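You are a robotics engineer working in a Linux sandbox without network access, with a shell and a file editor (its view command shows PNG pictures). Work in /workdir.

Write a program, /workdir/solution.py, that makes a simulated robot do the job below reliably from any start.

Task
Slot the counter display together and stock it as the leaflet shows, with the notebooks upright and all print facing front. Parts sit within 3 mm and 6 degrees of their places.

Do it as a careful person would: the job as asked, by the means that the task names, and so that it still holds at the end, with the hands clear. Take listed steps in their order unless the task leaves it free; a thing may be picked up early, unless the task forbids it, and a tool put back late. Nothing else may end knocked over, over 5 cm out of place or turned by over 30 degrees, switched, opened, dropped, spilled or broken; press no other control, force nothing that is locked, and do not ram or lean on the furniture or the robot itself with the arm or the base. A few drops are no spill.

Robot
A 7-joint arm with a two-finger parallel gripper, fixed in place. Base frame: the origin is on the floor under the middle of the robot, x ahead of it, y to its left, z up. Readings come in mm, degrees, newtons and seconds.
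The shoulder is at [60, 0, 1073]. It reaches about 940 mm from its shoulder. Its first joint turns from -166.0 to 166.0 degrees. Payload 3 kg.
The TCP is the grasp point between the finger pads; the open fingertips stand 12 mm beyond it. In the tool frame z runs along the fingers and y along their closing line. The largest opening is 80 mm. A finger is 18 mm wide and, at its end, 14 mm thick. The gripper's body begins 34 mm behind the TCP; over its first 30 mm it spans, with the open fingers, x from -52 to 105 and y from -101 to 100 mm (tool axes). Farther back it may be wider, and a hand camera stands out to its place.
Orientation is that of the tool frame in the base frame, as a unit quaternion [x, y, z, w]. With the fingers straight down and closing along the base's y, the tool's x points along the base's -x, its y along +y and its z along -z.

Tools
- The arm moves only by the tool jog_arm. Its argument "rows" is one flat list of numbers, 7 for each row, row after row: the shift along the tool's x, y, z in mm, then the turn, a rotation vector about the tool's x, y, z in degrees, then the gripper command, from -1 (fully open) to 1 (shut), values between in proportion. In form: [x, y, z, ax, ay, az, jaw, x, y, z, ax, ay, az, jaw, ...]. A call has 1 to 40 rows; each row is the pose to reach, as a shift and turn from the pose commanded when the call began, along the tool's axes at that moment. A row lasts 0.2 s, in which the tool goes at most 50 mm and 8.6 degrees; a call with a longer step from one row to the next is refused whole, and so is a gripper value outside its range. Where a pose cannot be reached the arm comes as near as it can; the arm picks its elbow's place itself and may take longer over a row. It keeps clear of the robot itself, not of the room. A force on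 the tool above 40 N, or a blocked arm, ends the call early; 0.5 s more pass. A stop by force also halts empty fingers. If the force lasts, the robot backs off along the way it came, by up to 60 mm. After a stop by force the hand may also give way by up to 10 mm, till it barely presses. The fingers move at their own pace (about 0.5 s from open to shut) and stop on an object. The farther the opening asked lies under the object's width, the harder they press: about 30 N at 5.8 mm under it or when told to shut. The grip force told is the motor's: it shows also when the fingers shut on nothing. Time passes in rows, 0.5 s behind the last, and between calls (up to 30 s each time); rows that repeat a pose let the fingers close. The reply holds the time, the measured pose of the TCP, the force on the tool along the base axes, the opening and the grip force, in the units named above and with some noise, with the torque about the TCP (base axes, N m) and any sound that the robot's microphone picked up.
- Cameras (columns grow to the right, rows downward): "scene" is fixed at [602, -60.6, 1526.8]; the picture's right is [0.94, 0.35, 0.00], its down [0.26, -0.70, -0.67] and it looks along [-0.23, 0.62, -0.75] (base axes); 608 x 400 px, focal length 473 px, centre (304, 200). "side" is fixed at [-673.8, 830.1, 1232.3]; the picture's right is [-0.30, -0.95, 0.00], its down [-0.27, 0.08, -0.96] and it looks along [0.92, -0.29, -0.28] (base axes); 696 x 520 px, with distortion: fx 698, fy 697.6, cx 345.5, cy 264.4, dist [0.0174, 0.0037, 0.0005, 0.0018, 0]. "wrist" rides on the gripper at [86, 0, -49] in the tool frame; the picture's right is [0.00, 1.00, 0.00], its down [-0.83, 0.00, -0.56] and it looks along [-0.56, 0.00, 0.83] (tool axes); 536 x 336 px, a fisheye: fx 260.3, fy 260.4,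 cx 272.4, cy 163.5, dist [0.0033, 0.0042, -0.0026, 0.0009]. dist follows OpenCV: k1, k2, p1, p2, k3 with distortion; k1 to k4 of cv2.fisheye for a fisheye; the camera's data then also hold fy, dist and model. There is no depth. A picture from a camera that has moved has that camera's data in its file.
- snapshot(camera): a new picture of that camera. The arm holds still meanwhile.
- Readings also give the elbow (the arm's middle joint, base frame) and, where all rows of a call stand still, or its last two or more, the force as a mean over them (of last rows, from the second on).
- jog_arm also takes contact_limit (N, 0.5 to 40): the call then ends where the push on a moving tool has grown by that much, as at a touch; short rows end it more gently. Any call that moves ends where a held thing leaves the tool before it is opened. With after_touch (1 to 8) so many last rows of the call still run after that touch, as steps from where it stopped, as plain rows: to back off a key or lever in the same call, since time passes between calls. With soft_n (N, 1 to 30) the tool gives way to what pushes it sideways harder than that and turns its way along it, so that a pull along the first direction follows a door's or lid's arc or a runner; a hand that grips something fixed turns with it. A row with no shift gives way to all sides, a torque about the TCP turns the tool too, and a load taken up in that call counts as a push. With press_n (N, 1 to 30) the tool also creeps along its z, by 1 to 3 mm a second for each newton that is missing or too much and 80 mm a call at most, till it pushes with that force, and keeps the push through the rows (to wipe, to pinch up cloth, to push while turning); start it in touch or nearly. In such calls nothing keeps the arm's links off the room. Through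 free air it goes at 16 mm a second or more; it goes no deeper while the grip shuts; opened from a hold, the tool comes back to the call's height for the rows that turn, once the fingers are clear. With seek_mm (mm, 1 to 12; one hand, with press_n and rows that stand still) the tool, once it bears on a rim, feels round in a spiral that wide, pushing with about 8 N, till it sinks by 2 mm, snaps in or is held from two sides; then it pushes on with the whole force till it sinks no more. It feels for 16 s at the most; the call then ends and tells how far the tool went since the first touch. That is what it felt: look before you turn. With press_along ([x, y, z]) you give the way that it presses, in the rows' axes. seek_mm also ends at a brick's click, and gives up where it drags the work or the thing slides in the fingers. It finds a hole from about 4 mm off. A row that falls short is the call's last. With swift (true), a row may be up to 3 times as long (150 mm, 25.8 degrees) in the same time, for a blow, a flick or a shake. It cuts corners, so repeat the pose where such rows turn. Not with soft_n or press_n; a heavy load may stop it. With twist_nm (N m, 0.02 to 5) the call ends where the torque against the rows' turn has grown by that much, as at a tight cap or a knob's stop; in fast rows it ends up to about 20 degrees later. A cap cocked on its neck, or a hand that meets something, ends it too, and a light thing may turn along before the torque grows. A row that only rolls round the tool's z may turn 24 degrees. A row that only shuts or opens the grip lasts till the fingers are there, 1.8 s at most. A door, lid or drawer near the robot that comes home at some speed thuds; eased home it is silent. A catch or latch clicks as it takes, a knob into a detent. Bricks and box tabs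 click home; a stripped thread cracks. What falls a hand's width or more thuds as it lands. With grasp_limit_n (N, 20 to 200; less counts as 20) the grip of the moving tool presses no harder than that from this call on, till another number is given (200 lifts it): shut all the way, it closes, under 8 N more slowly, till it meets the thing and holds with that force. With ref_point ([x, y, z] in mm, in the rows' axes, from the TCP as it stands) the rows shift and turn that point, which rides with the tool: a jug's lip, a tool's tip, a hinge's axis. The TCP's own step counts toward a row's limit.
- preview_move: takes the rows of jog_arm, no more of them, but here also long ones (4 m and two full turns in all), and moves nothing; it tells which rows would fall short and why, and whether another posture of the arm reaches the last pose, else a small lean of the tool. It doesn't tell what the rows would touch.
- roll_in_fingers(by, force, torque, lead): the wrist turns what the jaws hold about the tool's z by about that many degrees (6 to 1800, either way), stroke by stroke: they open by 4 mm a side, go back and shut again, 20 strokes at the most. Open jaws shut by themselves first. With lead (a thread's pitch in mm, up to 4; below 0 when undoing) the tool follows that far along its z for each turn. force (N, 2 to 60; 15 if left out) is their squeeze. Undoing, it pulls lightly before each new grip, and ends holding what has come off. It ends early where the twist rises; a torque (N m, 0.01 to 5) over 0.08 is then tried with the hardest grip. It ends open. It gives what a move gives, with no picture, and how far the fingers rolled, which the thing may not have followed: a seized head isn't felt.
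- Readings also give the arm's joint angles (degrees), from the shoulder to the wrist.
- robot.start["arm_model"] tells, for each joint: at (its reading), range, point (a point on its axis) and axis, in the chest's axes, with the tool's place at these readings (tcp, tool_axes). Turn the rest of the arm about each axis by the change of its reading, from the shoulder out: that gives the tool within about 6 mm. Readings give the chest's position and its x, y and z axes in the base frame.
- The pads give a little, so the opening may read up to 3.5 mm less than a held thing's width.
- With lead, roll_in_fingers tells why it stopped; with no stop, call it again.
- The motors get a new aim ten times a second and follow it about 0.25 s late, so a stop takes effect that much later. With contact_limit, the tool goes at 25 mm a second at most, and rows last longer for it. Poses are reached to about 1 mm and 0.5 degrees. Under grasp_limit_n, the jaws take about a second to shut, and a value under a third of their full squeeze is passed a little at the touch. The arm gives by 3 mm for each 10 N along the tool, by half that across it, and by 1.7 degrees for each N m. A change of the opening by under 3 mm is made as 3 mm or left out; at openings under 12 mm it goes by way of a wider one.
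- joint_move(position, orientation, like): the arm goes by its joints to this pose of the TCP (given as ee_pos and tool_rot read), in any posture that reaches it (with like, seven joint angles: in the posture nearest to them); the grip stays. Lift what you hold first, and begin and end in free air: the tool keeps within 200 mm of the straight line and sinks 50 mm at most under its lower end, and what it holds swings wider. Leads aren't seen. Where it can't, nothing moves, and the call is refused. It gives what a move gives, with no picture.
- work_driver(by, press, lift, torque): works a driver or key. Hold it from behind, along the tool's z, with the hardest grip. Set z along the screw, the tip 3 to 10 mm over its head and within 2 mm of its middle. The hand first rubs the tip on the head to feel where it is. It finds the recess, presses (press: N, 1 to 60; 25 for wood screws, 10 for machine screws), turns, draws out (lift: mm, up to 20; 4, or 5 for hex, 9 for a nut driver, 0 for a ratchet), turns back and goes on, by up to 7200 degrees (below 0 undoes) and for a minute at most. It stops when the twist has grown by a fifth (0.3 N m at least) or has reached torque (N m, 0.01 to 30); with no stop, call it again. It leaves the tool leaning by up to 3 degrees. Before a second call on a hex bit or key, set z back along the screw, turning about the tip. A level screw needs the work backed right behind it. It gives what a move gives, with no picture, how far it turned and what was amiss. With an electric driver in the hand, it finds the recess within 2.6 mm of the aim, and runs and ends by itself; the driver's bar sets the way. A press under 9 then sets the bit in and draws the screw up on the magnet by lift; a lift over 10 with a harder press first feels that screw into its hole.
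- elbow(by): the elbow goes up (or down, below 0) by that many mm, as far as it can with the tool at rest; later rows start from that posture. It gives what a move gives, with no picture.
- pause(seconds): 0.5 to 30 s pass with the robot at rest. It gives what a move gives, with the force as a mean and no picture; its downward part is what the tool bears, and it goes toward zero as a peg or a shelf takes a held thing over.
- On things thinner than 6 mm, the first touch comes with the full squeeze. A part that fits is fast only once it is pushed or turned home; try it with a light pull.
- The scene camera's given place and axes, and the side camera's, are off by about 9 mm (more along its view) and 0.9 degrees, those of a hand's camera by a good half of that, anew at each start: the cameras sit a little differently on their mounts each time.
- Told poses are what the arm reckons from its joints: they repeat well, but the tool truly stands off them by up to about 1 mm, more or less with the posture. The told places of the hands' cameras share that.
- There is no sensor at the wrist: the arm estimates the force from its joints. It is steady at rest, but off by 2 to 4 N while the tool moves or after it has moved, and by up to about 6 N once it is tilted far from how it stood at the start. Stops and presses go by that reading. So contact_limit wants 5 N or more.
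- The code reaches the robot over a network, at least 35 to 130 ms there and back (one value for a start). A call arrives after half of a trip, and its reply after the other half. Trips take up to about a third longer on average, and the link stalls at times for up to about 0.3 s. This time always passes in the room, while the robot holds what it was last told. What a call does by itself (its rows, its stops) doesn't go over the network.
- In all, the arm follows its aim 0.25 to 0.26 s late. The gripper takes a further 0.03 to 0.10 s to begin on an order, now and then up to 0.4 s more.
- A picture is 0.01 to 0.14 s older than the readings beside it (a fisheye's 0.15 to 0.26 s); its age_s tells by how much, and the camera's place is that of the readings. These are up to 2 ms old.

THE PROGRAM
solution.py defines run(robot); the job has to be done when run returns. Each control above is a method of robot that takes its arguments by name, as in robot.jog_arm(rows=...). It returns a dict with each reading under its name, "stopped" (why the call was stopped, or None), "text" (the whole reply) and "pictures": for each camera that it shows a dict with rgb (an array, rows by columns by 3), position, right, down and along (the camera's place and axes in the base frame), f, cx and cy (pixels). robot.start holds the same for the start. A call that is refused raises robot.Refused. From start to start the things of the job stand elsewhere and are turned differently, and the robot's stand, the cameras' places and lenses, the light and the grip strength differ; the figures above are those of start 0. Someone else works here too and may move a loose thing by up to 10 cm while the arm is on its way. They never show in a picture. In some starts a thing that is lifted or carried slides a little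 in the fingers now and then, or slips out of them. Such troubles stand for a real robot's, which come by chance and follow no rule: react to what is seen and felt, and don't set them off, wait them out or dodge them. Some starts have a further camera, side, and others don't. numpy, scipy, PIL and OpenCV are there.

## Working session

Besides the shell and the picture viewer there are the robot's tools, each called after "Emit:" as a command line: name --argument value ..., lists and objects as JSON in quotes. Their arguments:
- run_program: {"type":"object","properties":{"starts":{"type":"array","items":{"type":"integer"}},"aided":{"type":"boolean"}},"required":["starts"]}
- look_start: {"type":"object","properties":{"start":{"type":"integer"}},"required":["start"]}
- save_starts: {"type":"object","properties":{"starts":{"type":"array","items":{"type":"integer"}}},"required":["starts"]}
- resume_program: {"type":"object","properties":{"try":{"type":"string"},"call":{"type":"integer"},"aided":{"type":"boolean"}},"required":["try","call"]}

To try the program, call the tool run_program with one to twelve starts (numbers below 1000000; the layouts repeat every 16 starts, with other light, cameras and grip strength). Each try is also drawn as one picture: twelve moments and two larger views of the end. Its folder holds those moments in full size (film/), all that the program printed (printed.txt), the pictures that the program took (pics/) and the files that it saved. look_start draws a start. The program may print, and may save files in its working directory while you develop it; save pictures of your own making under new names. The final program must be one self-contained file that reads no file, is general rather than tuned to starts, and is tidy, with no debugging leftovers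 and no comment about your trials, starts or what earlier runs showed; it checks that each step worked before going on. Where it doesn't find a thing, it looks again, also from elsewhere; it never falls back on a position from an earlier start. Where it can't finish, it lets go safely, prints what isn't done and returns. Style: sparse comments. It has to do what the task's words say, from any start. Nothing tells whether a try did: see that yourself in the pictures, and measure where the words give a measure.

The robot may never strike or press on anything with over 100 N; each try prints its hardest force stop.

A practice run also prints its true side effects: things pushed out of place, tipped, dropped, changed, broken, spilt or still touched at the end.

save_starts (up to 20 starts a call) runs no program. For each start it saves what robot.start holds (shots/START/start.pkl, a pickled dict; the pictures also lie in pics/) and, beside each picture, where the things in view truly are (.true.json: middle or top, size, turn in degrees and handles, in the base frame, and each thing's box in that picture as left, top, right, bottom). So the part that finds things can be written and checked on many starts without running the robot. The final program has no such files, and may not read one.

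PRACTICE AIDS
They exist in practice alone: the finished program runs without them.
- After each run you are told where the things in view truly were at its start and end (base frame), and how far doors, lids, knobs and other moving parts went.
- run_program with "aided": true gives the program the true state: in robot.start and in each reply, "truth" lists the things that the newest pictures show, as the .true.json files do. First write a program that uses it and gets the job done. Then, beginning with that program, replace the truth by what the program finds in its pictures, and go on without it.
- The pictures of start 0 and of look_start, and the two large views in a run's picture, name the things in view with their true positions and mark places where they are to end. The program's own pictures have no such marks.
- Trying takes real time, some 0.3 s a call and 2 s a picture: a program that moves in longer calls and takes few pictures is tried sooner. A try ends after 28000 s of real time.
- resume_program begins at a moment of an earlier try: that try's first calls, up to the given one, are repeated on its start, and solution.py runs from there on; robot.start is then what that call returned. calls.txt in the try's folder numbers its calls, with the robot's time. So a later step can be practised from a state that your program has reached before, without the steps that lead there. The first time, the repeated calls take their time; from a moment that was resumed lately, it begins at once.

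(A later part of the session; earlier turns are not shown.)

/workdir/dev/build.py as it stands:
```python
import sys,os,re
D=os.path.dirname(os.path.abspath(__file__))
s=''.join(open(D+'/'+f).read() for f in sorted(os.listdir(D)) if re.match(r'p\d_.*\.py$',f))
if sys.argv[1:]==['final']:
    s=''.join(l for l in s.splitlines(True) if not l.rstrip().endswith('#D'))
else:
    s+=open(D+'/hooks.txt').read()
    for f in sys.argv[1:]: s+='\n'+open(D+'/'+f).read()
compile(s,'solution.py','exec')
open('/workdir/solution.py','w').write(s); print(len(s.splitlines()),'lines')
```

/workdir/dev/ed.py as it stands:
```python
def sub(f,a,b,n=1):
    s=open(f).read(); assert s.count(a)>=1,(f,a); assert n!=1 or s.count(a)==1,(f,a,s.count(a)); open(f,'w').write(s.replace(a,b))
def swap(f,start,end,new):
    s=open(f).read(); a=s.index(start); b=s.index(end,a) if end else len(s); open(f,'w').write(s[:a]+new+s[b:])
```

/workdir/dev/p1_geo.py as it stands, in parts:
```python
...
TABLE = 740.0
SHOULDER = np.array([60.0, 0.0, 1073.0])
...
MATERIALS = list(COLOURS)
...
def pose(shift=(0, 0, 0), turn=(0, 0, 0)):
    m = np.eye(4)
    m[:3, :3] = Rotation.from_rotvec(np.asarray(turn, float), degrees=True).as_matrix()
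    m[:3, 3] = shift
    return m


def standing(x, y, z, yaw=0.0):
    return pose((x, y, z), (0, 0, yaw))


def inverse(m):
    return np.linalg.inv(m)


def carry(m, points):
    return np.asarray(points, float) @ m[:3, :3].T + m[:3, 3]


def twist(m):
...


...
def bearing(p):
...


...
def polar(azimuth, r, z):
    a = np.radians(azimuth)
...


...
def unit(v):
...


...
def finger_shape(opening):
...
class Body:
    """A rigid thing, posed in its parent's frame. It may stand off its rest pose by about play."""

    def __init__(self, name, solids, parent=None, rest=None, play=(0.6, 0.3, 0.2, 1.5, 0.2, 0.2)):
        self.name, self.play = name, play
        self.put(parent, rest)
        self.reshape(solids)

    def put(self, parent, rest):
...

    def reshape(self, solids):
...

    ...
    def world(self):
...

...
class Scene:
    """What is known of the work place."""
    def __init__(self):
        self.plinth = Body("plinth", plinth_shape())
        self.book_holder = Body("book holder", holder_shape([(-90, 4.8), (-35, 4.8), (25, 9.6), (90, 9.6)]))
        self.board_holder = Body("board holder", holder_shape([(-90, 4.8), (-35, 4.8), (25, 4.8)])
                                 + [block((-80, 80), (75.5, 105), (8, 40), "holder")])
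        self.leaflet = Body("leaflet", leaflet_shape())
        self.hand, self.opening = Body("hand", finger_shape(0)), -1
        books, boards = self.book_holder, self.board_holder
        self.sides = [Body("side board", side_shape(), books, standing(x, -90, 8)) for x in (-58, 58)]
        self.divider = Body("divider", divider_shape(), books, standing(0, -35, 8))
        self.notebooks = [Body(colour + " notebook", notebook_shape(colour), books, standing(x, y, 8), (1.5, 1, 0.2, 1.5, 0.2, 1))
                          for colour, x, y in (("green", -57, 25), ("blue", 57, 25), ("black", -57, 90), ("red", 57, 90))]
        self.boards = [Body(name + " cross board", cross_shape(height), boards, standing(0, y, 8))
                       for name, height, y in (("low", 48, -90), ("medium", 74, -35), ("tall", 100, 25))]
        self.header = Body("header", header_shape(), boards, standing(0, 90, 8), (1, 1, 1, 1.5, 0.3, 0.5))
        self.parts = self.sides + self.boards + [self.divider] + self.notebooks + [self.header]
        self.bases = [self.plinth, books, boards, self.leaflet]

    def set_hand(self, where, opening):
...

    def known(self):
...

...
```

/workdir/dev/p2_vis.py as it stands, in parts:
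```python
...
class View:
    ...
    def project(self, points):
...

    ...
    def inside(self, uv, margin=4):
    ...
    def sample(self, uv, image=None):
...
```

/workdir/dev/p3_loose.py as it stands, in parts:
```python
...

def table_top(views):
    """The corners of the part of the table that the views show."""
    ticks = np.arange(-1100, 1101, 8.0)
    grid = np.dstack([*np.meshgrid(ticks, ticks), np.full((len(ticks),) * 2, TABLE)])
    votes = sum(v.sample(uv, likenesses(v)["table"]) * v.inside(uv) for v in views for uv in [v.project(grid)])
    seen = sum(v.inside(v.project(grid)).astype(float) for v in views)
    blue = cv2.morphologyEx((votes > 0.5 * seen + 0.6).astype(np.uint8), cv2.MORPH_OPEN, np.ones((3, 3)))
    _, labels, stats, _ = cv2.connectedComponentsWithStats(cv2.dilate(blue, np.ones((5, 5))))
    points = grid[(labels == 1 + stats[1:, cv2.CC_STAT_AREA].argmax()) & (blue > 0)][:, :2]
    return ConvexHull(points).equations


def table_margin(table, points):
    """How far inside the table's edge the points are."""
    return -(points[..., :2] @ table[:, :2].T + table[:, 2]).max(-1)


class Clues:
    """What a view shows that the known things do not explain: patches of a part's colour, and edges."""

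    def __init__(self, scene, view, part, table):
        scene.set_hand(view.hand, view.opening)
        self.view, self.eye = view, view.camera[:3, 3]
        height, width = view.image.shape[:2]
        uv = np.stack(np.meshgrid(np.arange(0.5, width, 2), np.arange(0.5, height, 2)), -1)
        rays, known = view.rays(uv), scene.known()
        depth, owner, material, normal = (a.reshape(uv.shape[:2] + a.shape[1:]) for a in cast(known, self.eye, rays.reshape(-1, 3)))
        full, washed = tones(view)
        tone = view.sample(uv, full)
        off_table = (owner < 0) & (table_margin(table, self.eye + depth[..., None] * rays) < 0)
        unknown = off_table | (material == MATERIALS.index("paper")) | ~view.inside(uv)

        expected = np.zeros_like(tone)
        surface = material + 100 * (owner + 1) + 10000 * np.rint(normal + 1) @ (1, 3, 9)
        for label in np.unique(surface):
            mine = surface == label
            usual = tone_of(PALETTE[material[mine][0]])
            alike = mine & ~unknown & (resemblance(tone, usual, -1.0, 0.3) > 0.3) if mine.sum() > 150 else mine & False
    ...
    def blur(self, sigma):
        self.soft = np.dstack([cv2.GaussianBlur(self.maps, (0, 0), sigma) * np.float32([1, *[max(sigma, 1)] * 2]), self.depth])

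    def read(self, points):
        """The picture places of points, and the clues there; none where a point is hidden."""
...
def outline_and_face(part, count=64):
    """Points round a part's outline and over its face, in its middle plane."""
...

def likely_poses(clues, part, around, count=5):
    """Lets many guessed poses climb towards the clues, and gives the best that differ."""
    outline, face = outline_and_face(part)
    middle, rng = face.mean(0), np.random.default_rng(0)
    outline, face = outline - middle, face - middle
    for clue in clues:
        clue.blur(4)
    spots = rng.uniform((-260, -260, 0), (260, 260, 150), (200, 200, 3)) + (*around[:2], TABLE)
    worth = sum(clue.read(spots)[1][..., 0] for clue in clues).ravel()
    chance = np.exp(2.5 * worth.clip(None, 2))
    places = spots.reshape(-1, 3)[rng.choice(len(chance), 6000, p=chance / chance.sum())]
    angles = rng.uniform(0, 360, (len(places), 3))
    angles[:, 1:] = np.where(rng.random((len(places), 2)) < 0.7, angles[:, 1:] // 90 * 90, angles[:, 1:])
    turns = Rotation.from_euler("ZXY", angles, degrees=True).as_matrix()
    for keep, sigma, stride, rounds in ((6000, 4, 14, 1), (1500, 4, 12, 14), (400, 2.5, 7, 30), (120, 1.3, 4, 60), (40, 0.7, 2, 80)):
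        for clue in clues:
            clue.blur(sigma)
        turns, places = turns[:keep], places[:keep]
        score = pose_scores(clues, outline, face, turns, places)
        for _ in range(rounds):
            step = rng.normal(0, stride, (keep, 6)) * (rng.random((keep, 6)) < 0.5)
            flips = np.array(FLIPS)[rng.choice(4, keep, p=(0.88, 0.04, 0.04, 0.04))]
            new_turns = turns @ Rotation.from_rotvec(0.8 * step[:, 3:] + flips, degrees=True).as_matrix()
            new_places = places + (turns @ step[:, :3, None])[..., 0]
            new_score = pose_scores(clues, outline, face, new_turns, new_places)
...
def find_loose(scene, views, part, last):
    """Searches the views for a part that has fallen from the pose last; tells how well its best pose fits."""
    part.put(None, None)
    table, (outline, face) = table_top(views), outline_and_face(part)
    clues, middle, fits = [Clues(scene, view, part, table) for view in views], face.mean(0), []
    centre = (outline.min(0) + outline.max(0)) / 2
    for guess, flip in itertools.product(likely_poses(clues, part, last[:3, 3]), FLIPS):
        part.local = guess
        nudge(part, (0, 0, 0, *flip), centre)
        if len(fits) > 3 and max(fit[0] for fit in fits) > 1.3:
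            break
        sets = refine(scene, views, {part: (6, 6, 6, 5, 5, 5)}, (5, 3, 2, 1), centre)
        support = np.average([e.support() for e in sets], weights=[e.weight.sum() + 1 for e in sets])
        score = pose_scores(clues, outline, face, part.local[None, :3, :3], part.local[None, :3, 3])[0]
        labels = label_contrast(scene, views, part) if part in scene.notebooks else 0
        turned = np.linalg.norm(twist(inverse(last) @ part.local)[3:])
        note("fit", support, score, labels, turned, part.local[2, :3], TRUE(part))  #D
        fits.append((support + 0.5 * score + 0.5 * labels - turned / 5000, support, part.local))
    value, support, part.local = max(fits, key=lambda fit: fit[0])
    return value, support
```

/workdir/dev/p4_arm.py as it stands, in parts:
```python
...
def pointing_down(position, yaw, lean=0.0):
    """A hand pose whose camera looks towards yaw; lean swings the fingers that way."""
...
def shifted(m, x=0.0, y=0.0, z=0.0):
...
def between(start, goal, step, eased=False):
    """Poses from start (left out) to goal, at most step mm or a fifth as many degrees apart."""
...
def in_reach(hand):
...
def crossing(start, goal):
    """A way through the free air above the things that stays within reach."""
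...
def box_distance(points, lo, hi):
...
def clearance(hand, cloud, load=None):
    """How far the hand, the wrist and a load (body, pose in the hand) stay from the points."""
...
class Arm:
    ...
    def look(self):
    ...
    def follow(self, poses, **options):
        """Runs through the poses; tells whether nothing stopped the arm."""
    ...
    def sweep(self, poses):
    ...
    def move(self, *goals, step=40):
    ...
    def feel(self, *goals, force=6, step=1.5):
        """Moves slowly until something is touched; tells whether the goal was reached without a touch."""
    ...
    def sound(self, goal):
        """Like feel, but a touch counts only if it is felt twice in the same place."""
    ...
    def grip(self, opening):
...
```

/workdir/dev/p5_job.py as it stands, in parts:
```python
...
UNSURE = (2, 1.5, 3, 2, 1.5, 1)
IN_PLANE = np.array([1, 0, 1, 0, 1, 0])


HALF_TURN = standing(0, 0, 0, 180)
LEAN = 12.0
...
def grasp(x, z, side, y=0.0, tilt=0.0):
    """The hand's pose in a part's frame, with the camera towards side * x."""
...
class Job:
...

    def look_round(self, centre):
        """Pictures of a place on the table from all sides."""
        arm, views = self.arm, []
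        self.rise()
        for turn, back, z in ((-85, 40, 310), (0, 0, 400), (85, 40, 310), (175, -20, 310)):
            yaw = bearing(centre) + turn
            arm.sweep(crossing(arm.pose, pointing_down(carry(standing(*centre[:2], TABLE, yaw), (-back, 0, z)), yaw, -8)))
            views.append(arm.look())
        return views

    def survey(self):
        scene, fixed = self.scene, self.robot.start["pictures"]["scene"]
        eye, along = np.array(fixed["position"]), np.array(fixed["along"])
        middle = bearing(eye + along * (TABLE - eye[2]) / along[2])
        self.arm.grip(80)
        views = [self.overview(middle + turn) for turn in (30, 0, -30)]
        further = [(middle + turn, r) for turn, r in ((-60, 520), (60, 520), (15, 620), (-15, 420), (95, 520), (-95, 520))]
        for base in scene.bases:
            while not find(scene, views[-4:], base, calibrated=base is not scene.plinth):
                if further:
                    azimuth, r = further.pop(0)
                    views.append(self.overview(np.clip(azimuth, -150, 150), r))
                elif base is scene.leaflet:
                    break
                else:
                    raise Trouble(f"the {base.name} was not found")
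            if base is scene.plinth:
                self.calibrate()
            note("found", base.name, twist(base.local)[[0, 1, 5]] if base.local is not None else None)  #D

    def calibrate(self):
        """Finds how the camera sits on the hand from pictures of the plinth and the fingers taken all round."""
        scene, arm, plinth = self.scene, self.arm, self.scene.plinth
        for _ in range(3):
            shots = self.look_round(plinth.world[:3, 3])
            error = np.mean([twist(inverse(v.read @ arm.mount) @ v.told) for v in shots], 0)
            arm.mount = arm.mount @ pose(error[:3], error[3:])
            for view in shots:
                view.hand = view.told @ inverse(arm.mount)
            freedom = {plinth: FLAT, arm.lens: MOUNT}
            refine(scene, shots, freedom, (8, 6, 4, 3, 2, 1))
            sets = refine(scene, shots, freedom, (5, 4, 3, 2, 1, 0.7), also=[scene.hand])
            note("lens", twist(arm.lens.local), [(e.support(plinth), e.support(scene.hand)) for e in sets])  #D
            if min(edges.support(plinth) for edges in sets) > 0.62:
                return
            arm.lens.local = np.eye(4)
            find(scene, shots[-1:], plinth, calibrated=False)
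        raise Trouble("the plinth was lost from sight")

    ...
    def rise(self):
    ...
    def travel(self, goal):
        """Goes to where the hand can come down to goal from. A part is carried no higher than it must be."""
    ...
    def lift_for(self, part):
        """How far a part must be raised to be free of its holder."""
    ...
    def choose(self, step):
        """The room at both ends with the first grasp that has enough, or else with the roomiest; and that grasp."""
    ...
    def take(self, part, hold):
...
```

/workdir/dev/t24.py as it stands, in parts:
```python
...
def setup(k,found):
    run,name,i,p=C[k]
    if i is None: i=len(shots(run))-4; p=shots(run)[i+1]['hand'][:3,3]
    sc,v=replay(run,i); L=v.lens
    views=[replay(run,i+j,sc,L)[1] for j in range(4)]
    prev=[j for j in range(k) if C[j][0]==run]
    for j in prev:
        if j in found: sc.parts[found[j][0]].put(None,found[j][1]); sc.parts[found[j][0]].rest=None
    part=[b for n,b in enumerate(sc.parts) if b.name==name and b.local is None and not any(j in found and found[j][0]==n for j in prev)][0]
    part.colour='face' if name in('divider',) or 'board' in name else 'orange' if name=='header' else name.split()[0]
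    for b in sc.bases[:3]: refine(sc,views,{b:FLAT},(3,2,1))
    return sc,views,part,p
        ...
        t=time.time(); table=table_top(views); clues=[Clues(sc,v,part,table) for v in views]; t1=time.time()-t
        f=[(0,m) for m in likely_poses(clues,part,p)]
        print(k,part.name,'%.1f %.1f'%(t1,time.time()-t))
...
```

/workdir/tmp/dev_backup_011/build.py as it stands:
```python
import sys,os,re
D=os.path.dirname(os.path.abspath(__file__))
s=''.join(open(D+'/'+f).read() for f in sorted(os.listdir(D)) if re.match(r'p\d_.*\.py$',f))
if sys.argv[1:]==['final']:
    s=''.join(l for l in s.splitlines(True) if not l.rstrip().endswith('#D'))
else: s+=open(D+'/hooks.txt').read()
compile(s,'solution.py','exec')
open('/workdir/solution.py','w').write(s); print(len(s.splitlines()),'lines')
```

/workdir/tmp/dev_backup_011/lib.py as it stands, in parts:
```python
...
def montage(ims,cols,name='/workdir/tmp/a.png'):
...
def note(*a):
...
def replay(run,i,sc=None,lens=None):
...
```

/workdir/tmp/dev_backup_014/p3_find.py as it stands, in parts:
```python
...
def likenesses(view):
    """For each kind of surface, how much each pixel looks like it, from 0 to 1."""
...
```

View /workdir/tmp/a.png

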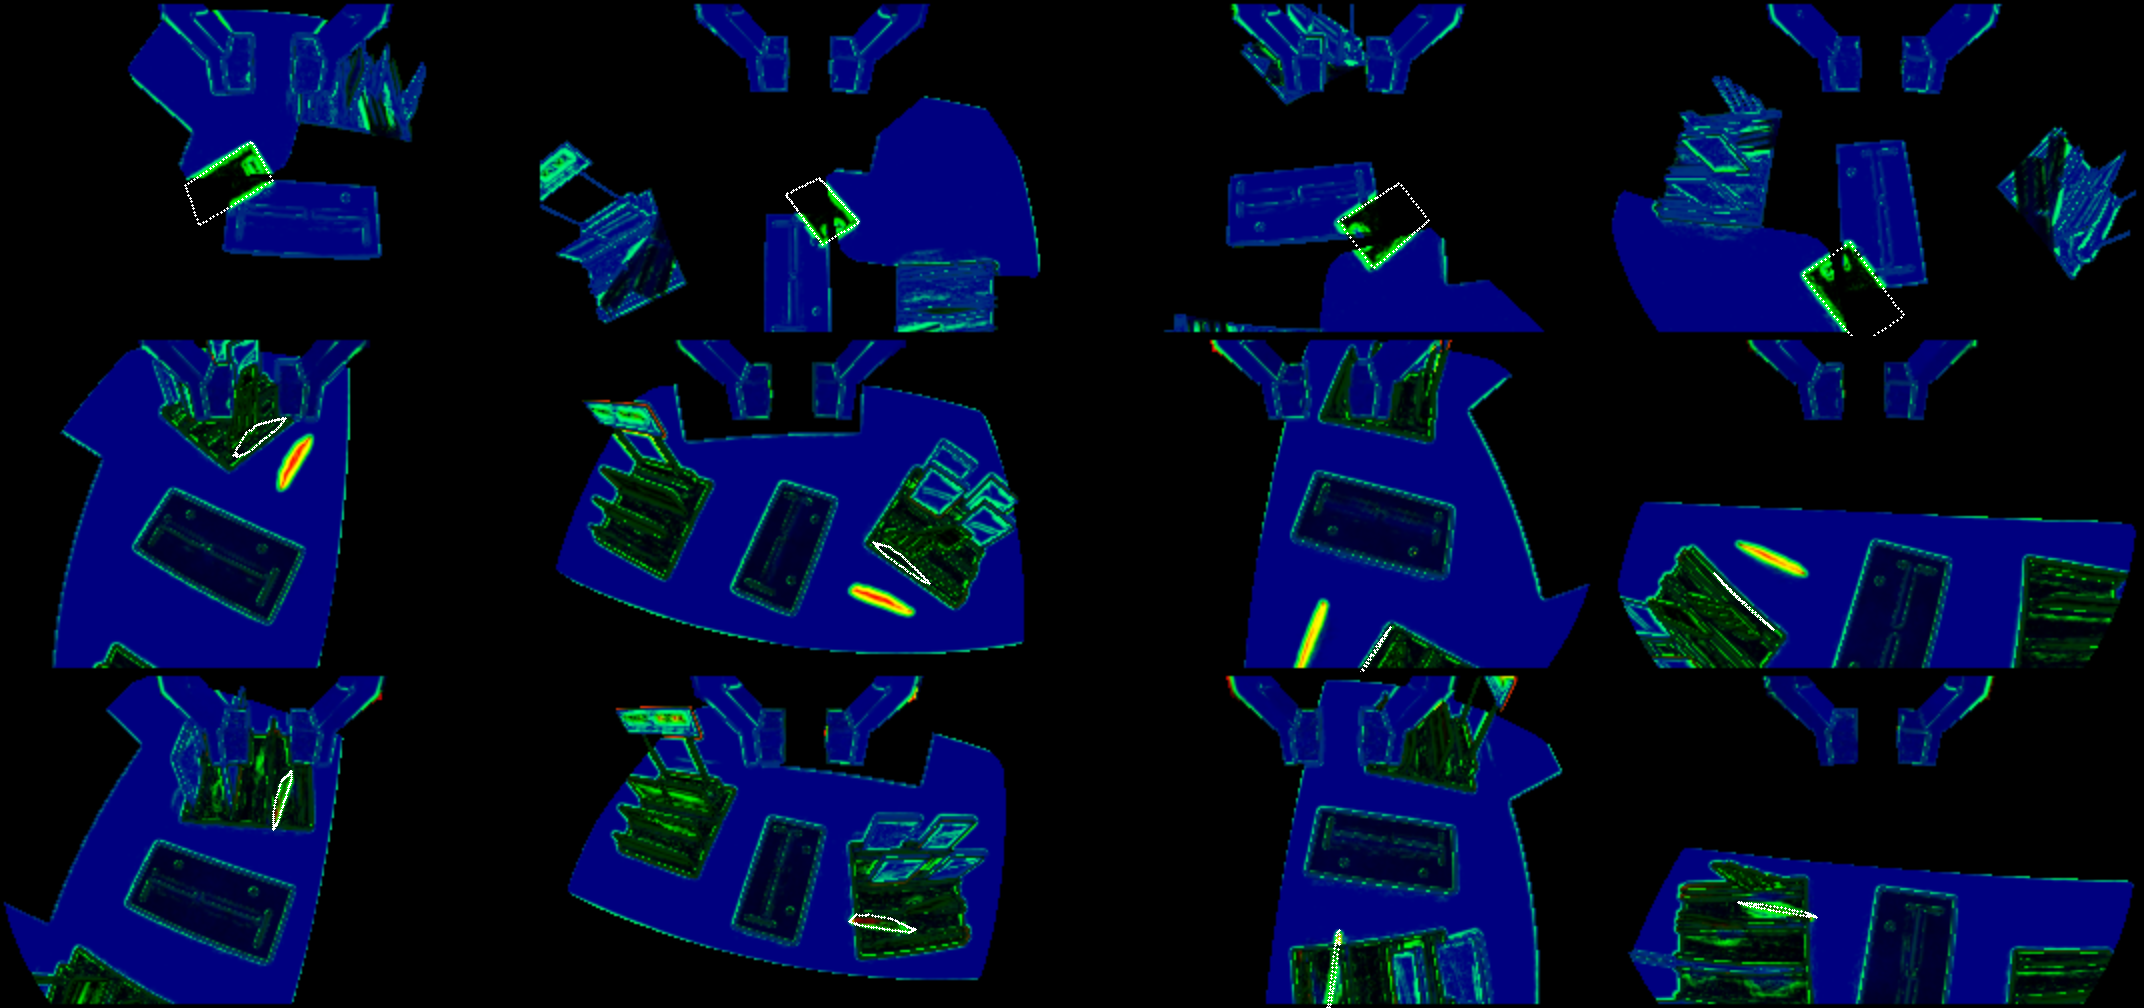

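```bash
cd /workdir/dev; python - <<'E'
from ed import *
swap('p3_loose.py','def table_top','def table_margin','''def table_top(scene, views):
    """The lines round the part of the table that the views show."""
    ticks = np.arange(-1100, 1101, 8.0)
    grid = np.dstack([*np.meshgrid(ticks, ticks), np.full((len(ticks),) * 2, TABLE)])
    votes = sum((v.sample(uv, likenesses(v)["table"]) - 0.5) * v.inside(uv) for v in views for uv in [v.project(grid)])
    top = cv2.morphologyEx((votes > 0.4).astype(np.uint8), cv2.MORPH_OPEN, np.ones((3, 3)))
    taken = np.any([(np.abs(carry(inverse(b.world), grid)) < b.corners.max(0)).all(-1) for b in scene.bases[:3]], 0)
    _, labels = cv2.connectedComponents(cv2.dilate(top | taken, np.ones((9, 9))))
    return ConvexHull(grid[np.isin(labels, labels[taken]) & (top | taken > 0)][:, :2]).equations


''')
sub('p3_loose.py','table_top(views), ','table_top(scene, views), ')
sub('t24.py','table_top(views)','table_top(sc,views)')
sub('p3_loose.py','''        self.soft = np.dstack([cv2.GaussianBlur(self.maps, (0, 0), sigma) * np.float32([1, *[max(sigma, 1)] * 2]), self.depth])
''','''        maps = self.maps.copy()
        maps[..., 0] = np.maximum(maps[..., 0], maps[..., 0] / max(sigma, 1) ** 2)
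        self.soft = np.dstack([cv2.GaussianBlur(maps, (0, 0), sigma) * np.float32([1, *[max(sigma, 1)] * 2]), self.depth])
''')
sub('p3_loose.py','''        clue.blur(4)
''','''        clue.blur(2)
''')
sub('p3_loose.py','''    worth = sum(clue.read(spots)[1][..., 0] for clue in clues).ravel()
    chance = np.exp(2.5 * worth.clip(None, 2))
''','''    values = np.mean([clue.read(spots)[1] for clue in clues], 0).reshape(-1, 3)
    chance = np.exp(18 * values[:, 0].clip(None, 0.35))
''')
E
(python t25.py all 0 17 a > /workdir/tmp/o1 2>&1 &  python t25.py all 17 35 b > /workdir/tmp/o2 2>&1; wait); cat /workdir/tmp/o1 /workdir/tmp/o2
```

```text
0 side board 1.58 0.95 [-0.17 -0.8  -1.32] [ 0.23 -0.93  0.29] 6s
1 low cross board 1.02 0.65 [-2.84 -2.2   0.22] [-0.   -0.94  0.35] 7s
2 medium cross board 1.30 0.93 [ 0.33 -0.69 -0.46] [-0.   -0.53  0.85] 9s
3 green notebook 2.11 0.67 [-0.77  0.21 -1.88] [ 0.1  -0.88  0.47] 5s
4 header 1.02 0.71 [ 0.52 -0.86 -0.6 ] [-0.13  0.94 -0.31] 5s
5 black notebook 1.60 0.95 [ 0.55 -0.16 -0.84] [-0.79  0.33  0.52] 6s
6 side board 0.79 0.70 [ 0.78 -0.65 -0.4 ] [-1.   -0.02 -0.  ] 7s
7 low cross board 1.86 0.96 [ 0.59 -0.13 -0.85] [-0.    1.    0.01] 5s
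8 medium cross board 1.07 0.85 [ 1.02  0.37 -0.22] [-0. -0.  1.] 5s
9 green notebook 0.45 0.54 [218.4  -76.73  66.05] [-0.07 -1.   -0.04] 7s
10 header 0.54 0.55 [-296.89 -343.11 -687.17] [-0.02 -0.04  1.  ] 8s
11 red notebook 1.35 0.89 [-0.5   0.13  0.18] [-0.  0.  1.] 5s
12 side board 0.36 0.31 [-16.31  37.94  -0.18] [-0.93 -0.31 -0.18] 8s
13 low cross board 1.78 0.97 [ 0.26 -1.16 -1.13] [0.   1.   0.01] 5s
14 medium cross board 1.58 0.96 [ 0.56 -0.75 -0.64] [-0.02  1.    0.07] 6s
15 blue notebook 1.93 0.79 [ 0.32 -1.12 -0.82] [0.   0.55 0.84] 5s
16 black notebook 1.21 0.83 [-0.16 -1.51 -1.22] [-0.  0.  1.] 5s
17 side board 1.07 0.80 [ 0.39  0.89 -1.15] [ 0.97 -0.   -0.26] 6s
18 low cross board 1.73 0.94 [ 0.69  1.26 -0.45] [-0.01  1.    0.01] 6s
19 medium cross board 1.71 0.97 [ 0.18  1.05 -0.99] [0.   1.   0.01] 6s
20 blue notebook 1.46 0.88 [ 0.41  1.46 -0.27] [0.01 0.   1.  ] 6s
21 header 1.27 0.78 [0.33 1.64 0.75] [ 0.    0.99 -0.11] 6s
22 black notebook 1.22 0.86 [ 0.11 -0.2  -1.55] [-0.  0.  1.] 5s
23 side board 1.07 0.82 [-0.08  0.64 -1.45] [ 0. -0.  1.] 6s
24 low cross board 0.95 0.73 [-0.6   0.8  -0.83] [ 0.   -0.01  1.  ] 6s
25 medium cross board 1.58 0.92 [-0.15  0.46 -0.86] [-0.   -1.    0.01] 5s
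26 blue notebook 2.39 0.84 [-0.41  0.69 -1.36] [ 0.13  0.96 -0.24] 5s
27 red notebook 2.16 0.71 [-0.34  0.34 -1.24] [-0.1  -1.    0.02] 5s
28 side board 1.13 0.83 [-0.06 -1.17 -0.88] [-1.    0.   -0.01] 6s
29 low cross board 1.28 0.88 [ 0.21 -0.72  0.16] [-0.   -0.01  1.  ] 5s
30 medium cross board 1.64 0.91 [ 0.52 -0.23 -0.46] [-0.01  1.   -0.09] 5s
31 blue notebook 1.60 0.89 [ 0.72 -0.61  0.51] [ 0.   -0.01  1.  ] 5s
32 black notebook 1.60 0.76 [-0.39  0.39  0.61] [ 0.42  0.91 -0.  ] 5s
33 medium cross board 1.09 0.90 [-1.09  0.38 -1.05] [-0.   -0.02  1.  ] 7s
34 red notebook 1.47 0.85 [-1.63 -1.09  0.02] [0.   0.01 1.  ] 5s
```

```bash
cd /workdir/dev; python - <<'E'
from ed import *
# part colours, table outline, wide look round
sub('p1_geo.py','''    def __init__(self, name, solids, parent=None, rest=None, play=(0.6, 0.3, 0.2, 1.5, 0.2, 0.2)):
        self.name, self.play = name, play
''','''    def __init__(self, name, solids, parent=None, rest=None, play=(0.6, 0.3, 0.2, 1.5, 0.2, 0.2)):
        self.name, self.play, self.colour = name, play, MATERIALS[solids[0].material[np.abs(solids[0].planes[:, 1]).argmax()]]
''')
sub('p1_geo.py','''        self.hand, self.opening = Body("hand", finger_shape(0)), -1
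''','''        self.hand, self.opening, self.table = Body("hand", finger_shape(0)), -1, None
''')
sub('p3_loose.py','def __init__(self, scene, view, part, table):','def __init__(self, scene, view, part):')
sub('p3_loose.py','table_margin(table, self.eye','table_margin(scene.table, self.eye')
sub('p3_loose.py','''    table, (outline, face) = table_top(scene, views), outline_and_face(part)
    clues, middle, fits = [Clues(scene, view, part, table) for view in views], face.mean(0), []
''','''    outline, face = outline_and_face(part)
    clues, fits = [Clues(scene, view, part) for view in views], []
''')
sub('p3_loose.py','likely_poses(clues, part, last[:3, 3])','likely_poses(clues, part, last)')
sub('p3_loose.py','def likely_poses(clues, part, around, count=5):','def likely_poses(clues, part, last, count=5):')
sub('p3_loose.py','''+ (*around[:2], TABLE)''','''+ (*last[:2, 3], TABLE)''')
sub('p3_loose.py','''    turns = Rotation.from_euler("ZXY", angles, degrees=True).as_matrix()
''','''    turns = Rotation.from_euler("ZXY", angles, degrees=True).as_matrix()
    turns[:1000] = last[:3, :3] @ Rotation.from_euler("z", rng.normal(0, 12, (1000, 1)), degrees=True).as_matrix()
    places[:500] = rng.normal(carry(last, middle), 15, (500, 3)) * (1, 1, 0) + np.outer(TABLE + middle[2] + rng.uniform(0, 40, 500), (0, 0, 1))
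''')
sub('p3_loose.py',', TRUE(part))  #D',')  #D')
sub('p5_job.py','''    def look_round(self, centre):
        """Pictures of a place on the table from all sides."""
        arm, views = self.arm, []
        self.rise()
        for turn, back, z in ((-85, 40, 310), (0, 0, 400), (85, 40, 310), (175, -20, 310)):
''','''    def look_round(self, centre, stations=WIDE):
        """Pictures of a place on the table from all sides."""
        arm, views = self.arm, []
        self.rise()
        for turn, back, z in stations:
''')
sub('p5_job.py','self.look_round(plinth.world[:3, 3])','self.look_round(plinth.world[:3, 3], NARROW)')
sub('p5_job.py','''IN_PLANE = np.array([1, 0, 1, 0, 1, 0])

''','''IN_PLANE = np.array([1, 0, 1, 0, 1, 0])
NARROW = (-85, 40, 310), (0, 0, 400), (85, 40, 310), (175, -20, 310)  # turn, distance back and height of the hand
WIDE = (-85, -80, 305), (0, -70, 305), (85, -80, 305), (175, -80, 305)
''')
sub('p5_job.py','''            note("found", base.name, twist(base.local)[[0, 1, 5]] if base.local is not None else None)  #D
''','''            note("found", base.name, twist(base.local)[[0, 1, 5]] if base.local is not None else None)  #D
        scene.table = table_top(scene, views)
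''')
sub('t24.py',"    part.colour='face' if name in('divider',) or 'board' in name else 'orange' if name=='header' else name.split()[0]\n","    sc.table=table_top(sc,[replay(run,j,Scene(),L)[1] for j in range(3)]); sc.set_hand(v.hand,v.opening)\n")
sub('t24.py','table=table_top(sc,views); clues=[Clues(sc,v,part,table) for v in views]','clues=[Clues(sc,v,part) for v in views]')
sub('t24.py','likely_poses(clues,part,p)','likely_poses(clues,part,pose(p))')
E
cat > t26.py <<'E'
# table outline and free spots
from lib import *
import lib; lib.DEBUG=False
ims=[]
for run in sys.argv[1:]:
    sc,v=replay(run,9); L=v.lens
    t=time.time(); sc.table=table_top(sc,[replay(run,j,Scene(),L)[1] for j in range(3)]); print(time.time()-t, [b.colour for b in sc.parts])
    xs=np.arange(-300,1100,4.); g=np.stack(np.meshgrid(xs,xs[::-1]),-1)
    m=table_margin(sc.table,g); im=np.zeros(m.shape+(3,),np.uint8); im[m>0]=(120,70,50)
    for b in sc.known():
        if b is sc.hand: continue
        for p in carry(b.world,b.skin): im[int((1096-p[1])/4),int((p[0]+300)/4)]=(60,160,220) if p[2]>TABLE+30 else (60,100,140)
    for r in (400,500,600,700): cv2.circle(im,(90,274),r//4,(0,255,0),1)
    ims.append(im[:330])
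montage(ims,4)
E
python t26.py 016_start1 016_start4 016_start5 016_start9 016_start14 016_start15 015_start10 015_start16 015_start18 015_start23 015_start24 015_start27 | head -1; grep -n "elbow" /workdir/runs/015_start10/calls.txt | head -2; grep taken /workdir/runs/015_start10/notes.txt | cut -d' ' -f9-
```

```text
1.5158116817474365 ['face', 'face', 'face', 'face', 'face', 'face', 'green', 'blue', 'black', 'red', 'orange']
[39.80 14.10 -17.00 142.70 9.80 24.00 -133.20]
[33.20 23.90 -20.90 127.60 18.00 30.50 -149.20]
[70.50 32.90 8.60 118.60 -10.70 29.30 -41.40]
[70.50 34.70 5.90 109.50 -5.90 36.30 -48.20]
[56.70 32.20 3.00 113.50 66.00 39.00 -124.40]
[59.60 29.40 1.00 116.80 28.90 30.70 -92.20]
[27.90 22.10 -8.20 126.60 6.10 31.50 -133.00]
[38.00 22.60 -9.40 123.70 6.20 34.10 -123.40]
[20.70 38.60 2.40 95.30 -2.00 46.30 -123.90]
[22.80 30.30 -3.50 109.20 2.40 40.80 -129.60]
[28.70 29.20 2.90 111.10 -2.10 39.30 -114.90]
[48.40 38.80 27.80 82.50 -19.90 62.80 -48.60]Traceback (most recent call last):
  File "/workdir/dev/t26.py", line 12, in <module>
    for p in carry(b.world,b.skin): im[int((1096-p[1])/4),int((p[0]+300)/4)]=(60,160,220) if p[2]>TABLE+30 else (60,100,140)
                                    ~~^^^^^^^^^^^^^^^^^^^^^^^^^^^^^^^^^^^^^^
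IndexError: index 350 is out of bounds for axis 1 with size 350
```

View /workdir/tmp/a.png

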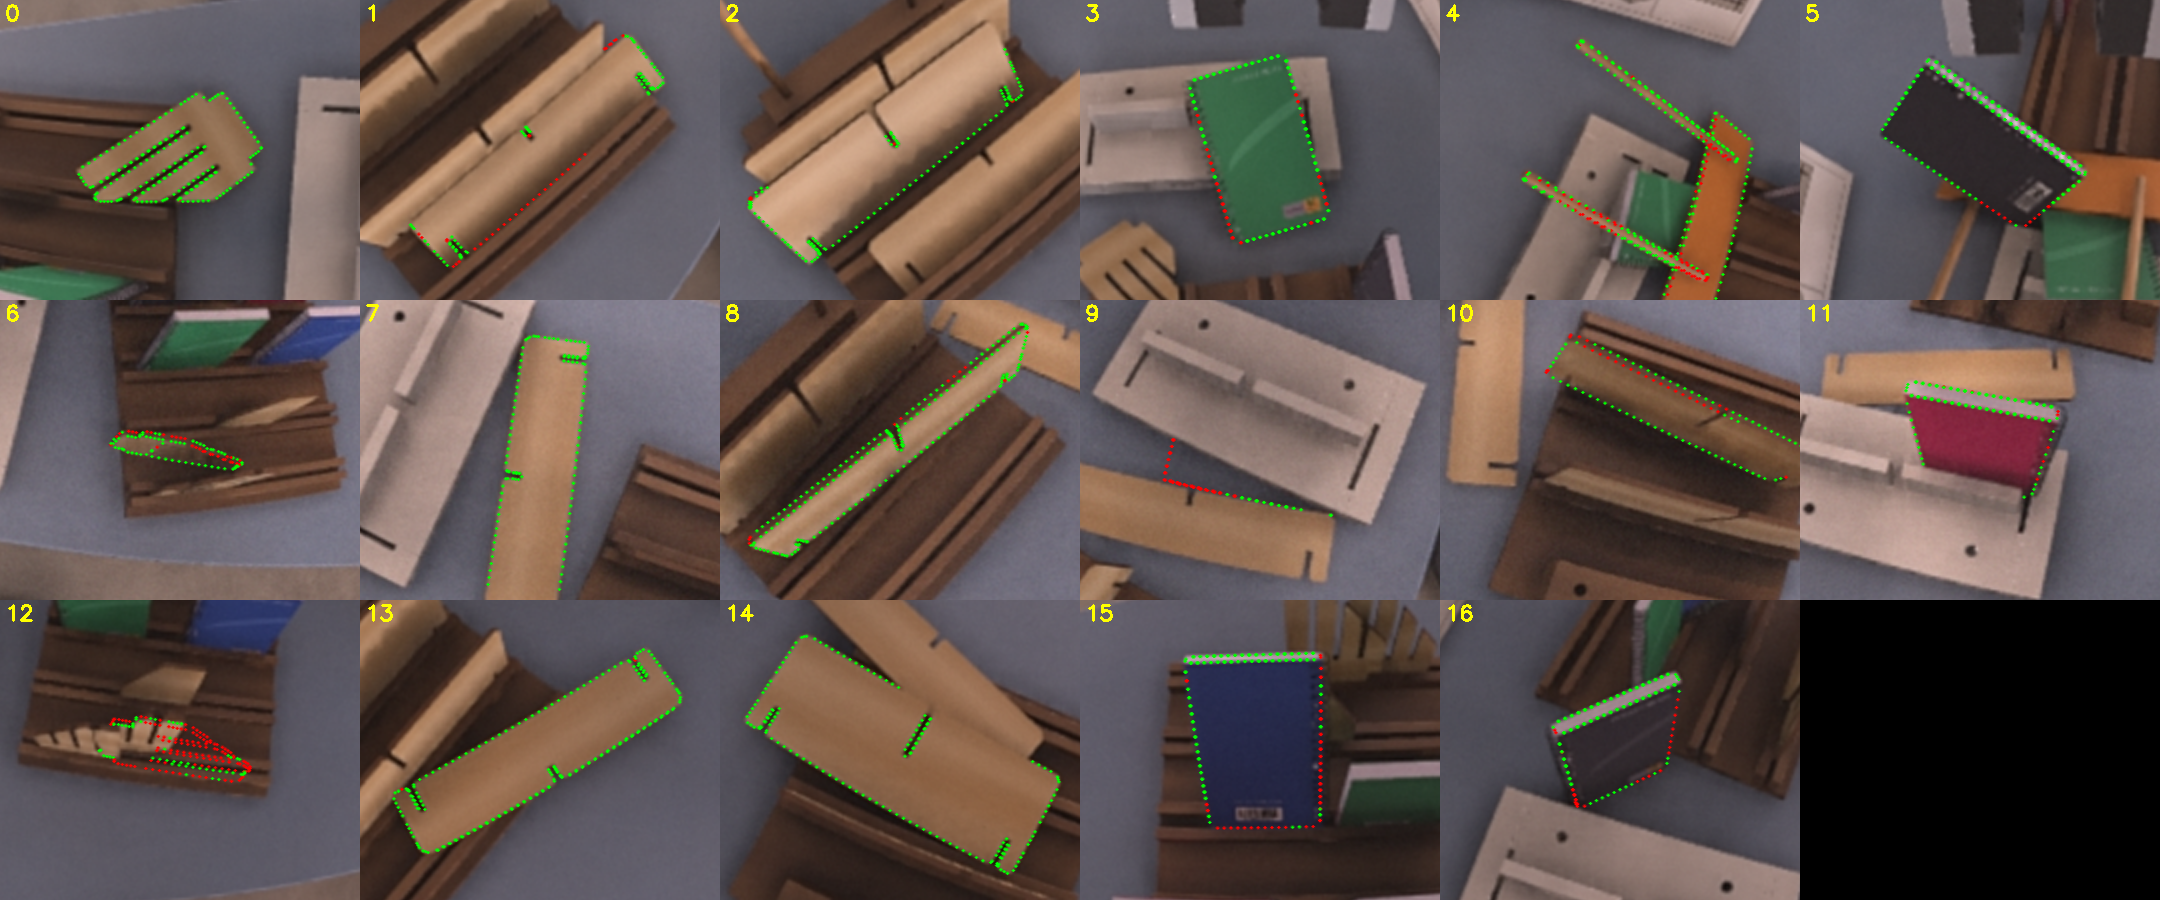

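```bash
cd /workdir/dev; sed -i 's/im\[int((1096-p\[1\])\/4),int((p\[0\]+300)\/4)\]/im[np.clip(int((1096-p[1])\/4),0,349),np.clip(int((p[0]+300)\/4),0,349)]/' t26.py; python t26.py 016_start1 016_start4 016_start5 016_start9 016_start14 016_start15 015_start10 015_start16 015_start18 015_start23 015_start24 015_start27 > /dev/null
```

```text
(no output)
```

View /workdir/tmp/a.png

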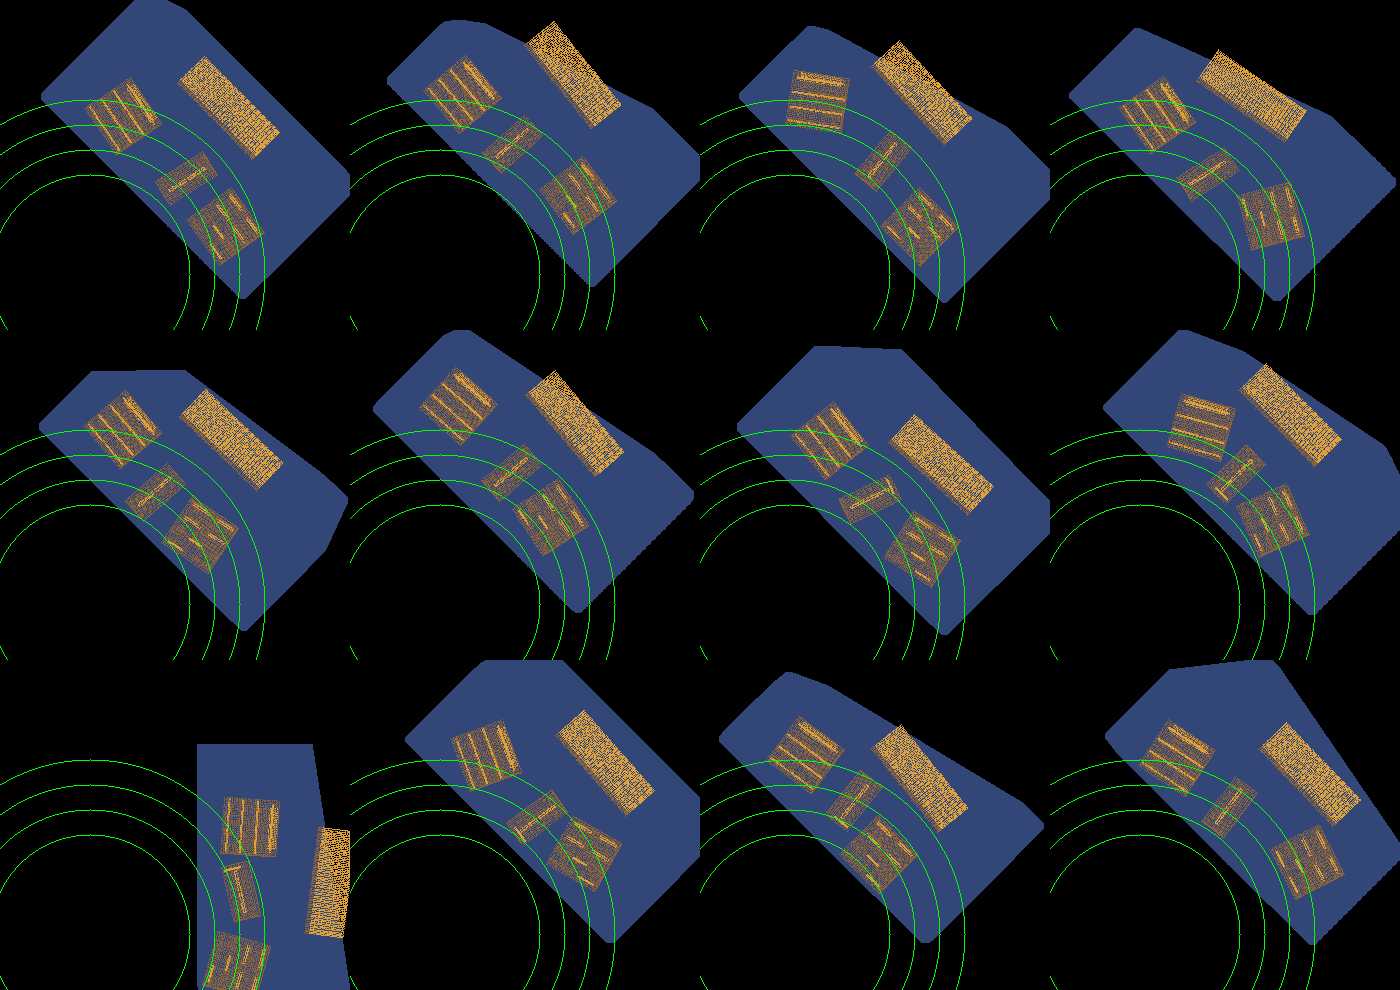

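```bash
cd /workdir/dev; cat > x3.txt <<'E'
def x_truth(self, part):
    T = self.robot.snapshot(camera="wrist")["truth"]
    T = T['things'] if isinstance(T, dict) else T
    name = "display notebook" if "notebook" in part.name else part.name
    c = carry(part.world, part.corners.mean(0))
    m = sorted((t for t in T if t['name'] == name), key=lambda t: np.linalg.norm(t['centre'] - c))
    return (m[0]['centre'], m[0]['tilt'], m[0]['yaw']) if m else None


def x_run(self):
    self.survey()
    arm, sc = self.arm, self.scene
    k = int(abs(sc.plinth.local[0, 3]) * 100)
    part = sc.boards[0] if WHICH(sc) == 0 else sc.notebooks[1] if WHICH(sc) == 1 else sc.sides[1]
    step = {s.part: s for s in self.steps}[part]
    note("=====", part.name, arm.reading["t"])
    # reach at the table's edge
    front = sc.table[np.argmax(sc.table[:, :2] @ SHOULDER[:2] + sc.table[:, 2])]
    n, d = front[:2], front[:2] @ SHOULDER[:2] + front[2]
    foot = SHOULDER[:2] - d * n
    note("end edge", d, bearing(foot))
    arm.sweep(crossing(arm.pose, pointing_down(polar(bearing(foot), 450, 1060), bearing(foot) + 90)))
    for along in (-400, -250, -100, 0, 100, 250, 400):
        res = []
        for swing, side in itertools.product((-35, 0, 35), (1, -1)):
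            p = foot + along * np.array([n[1], -n[0]]) + 15 * n
            g = standing(*p, TABLE + 2, bearing(foot) + swing) @ pose(turn=(0, -90, 0)) @ pointing_down((0, 0, 0), 90 * side)
            way = between(arm.pose, shifted(g, z=150), 100) + [g]
            rows = [np.r_[twist(inverse(arm.pose) @ q), -1] for q in way]
            try:
                r = self.robot.preview_move(rows=np.ravel(rows).tolist())
                res.append(r["text"][:230].replace("\n", " "))
            except self.robot.Refused as e:
                res.append("REF " + str(e)[:60])
        for r in res: note("preview", along, r)
    H = part.corners[:, 2].max()
    cloud = self.cloud(part)
    allp = np.vstack([carry(b.world, b.skin) for b in sc.known() if b is not part and b is not sc.hand])
    best = (-99, None)
    hold = self.choose(step)[1]
    for az, r, yaw in itertools.product(np.arange(-45, 46, 3) + bearing(foot), range(450, 680, 25), range(0, 360, 20)):
        m = standing(*polar(az, r, TABLE), yaw)
        lo, hi = np.array([part.corners[:, 0].min(), -45, -99]), np.array([part.corners[:, 0].max(), H + 20, 400])
        g = min(box_distance(carry(inverse(m), allp[::3]), lo, hi), table_margin(sc.table, carry(m, list(itertools.product((lo[0], hi[0]), (lo[1], hi[1]), [0])))).min())
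        if g > best[0]:
            g = min(g, clearance(m @ grasp(0, 12, 1, H - 25), cloud), clearance(m @ pose(turn=(-15, 0, 0)) @ hold, cloud))
            if g > best[0] and in_reach(m @ grasp(0, 12, 1, H - 25)) and in_reach(m @ hold): best = (g, m)
    note("end spot", best[0], twist(best[1]))
    m = best[1]
    self.take(part, hold)
    arm.move(shifted(arm.pose, z=self.lift_for(part)), step=8)
    goal = m @ pose((0, 0, 1), (-15, 0, 0)) @ inverse(part.local)
    self.travel(shifted(goal, z=40))
    arm.move(shifted(goal, z=40), step=25)
    arm.feel(goal, step=3)
    last = arm.pose @ part.local
    arm.held = None
    arm.grip(60)
    arm.move(shifted(arm.pose, z=60), step=10)
    part.put(None, None)
    for alpha, slope, lift in ((0, 1, 14), (8, 1, 14), (8, 0.4, 10), (14, 1, 14), (8, 3, 20)):
        if part.local is not None: last = part.local
        part.put(None, None)
        views = self.look_round(last[:3, 3])
        note("end found", find_loose(sc, views, part, last), part.local[2, :3], x_truth(self, part))
        if abs(part.local[2, 1]) < 0.95: break
        # push on the top edge towards the foot, or the other way in turn
        end = 1 if alpha != 8 or slope == 0.4 else -1
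        edge = carry(part.world, (12 if "side" in part.name else 20, 0, H if end > 0 else 0))
        d = unit(-end * part.world[:3, 2] * (1, 1, 0))
        yaw = np.degrees(np.arctan2(d[1], d[0]))
        w = 70
        options = []
        for side in (1, -1):
            R = standing(0, 0, 0, yaw) @ pose(turn=(0, -alpha, 0)) @ pointing_down((0, 0, 0), 90 * side)
            s = -np.sign(R[:3, 1] @ d)
            ref = carry(R, (0, s * w / 2, 9.45))
            h = shifted(R, *(np.r_[edge[:2], TABLE + 8] - 5 * d - ref))
            options.append((clearance(h, self.cloud(part)) if in_reach(h) else -99, side, h, s))
        gap, _, h, s = max(options, key=lambda o: o[0])
        note("end scoop", alpha, slope, gap)
        if gap < 0: continue
        arm.grip(w)
        self.travel(h)
        arm.move(shifted(h, z=10), step=25)
        arm.sound(shifted(h, z=-14))
        note("end touch", carry(arm.pose, (0, s * w / 2, 9.45))[2] - TABLE, arm.reading["wrist_force"])
        arm.move(shifted(arm.pose, z=1.5), step=2)
        p0 = arm.pose
        note("end low", carry(arm.pose, (0, s * w / 2, 9.45))[2] - TABLE, arm.reading["wrist_force"])
        p1 = shifted(p0, *(8 * d))
        arm.follow(between(p0, p1, 3) + between(p1, shifted(p1, *(lift / slope * d + (0, 0, lift))), 3))
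        note("end RESULT", alpha, slope, x_truth(self, part))
        arm.look()
        arm.move(shifted(arm.pose, *(-15 * d)), shifted(arm.pose, *(-15 * d + (0, 0, 40))), step=10)


def WHICH(sc):
    x, y = sc.board_holder.local[:2, 3]
    return int(np.argmin([np.hypot(x - a, y - b) for a, b in ((70, 690), (160, 655), (180, 780))]))


Job.run = x_run
E
python - <<'E'
from lib import *
for r in ('016_start5','016_start9','016_start15','016_start1','016_start4','016_start14'):
    sc,v=replay(r,9); print(r,sc.board_holder.local[:2,3])
E
```

```text
016_start5 [169.71 688.46]
016_start9 [128.25 635.24]
016_start15 [133.05 791.76]
016_start1 [193.63 631.5 ]
016_start4 [150.34 719.04]
016_start14 [190.65 697.63]
```

```bash
cd /workdir/dev; sed -i 's/((70, 690), (160, 655), (180, 780))/((170, 688), (128, 635), (133, 792))/' x3.txt; python build.py x3.txt
```

```text
1794 lines
```

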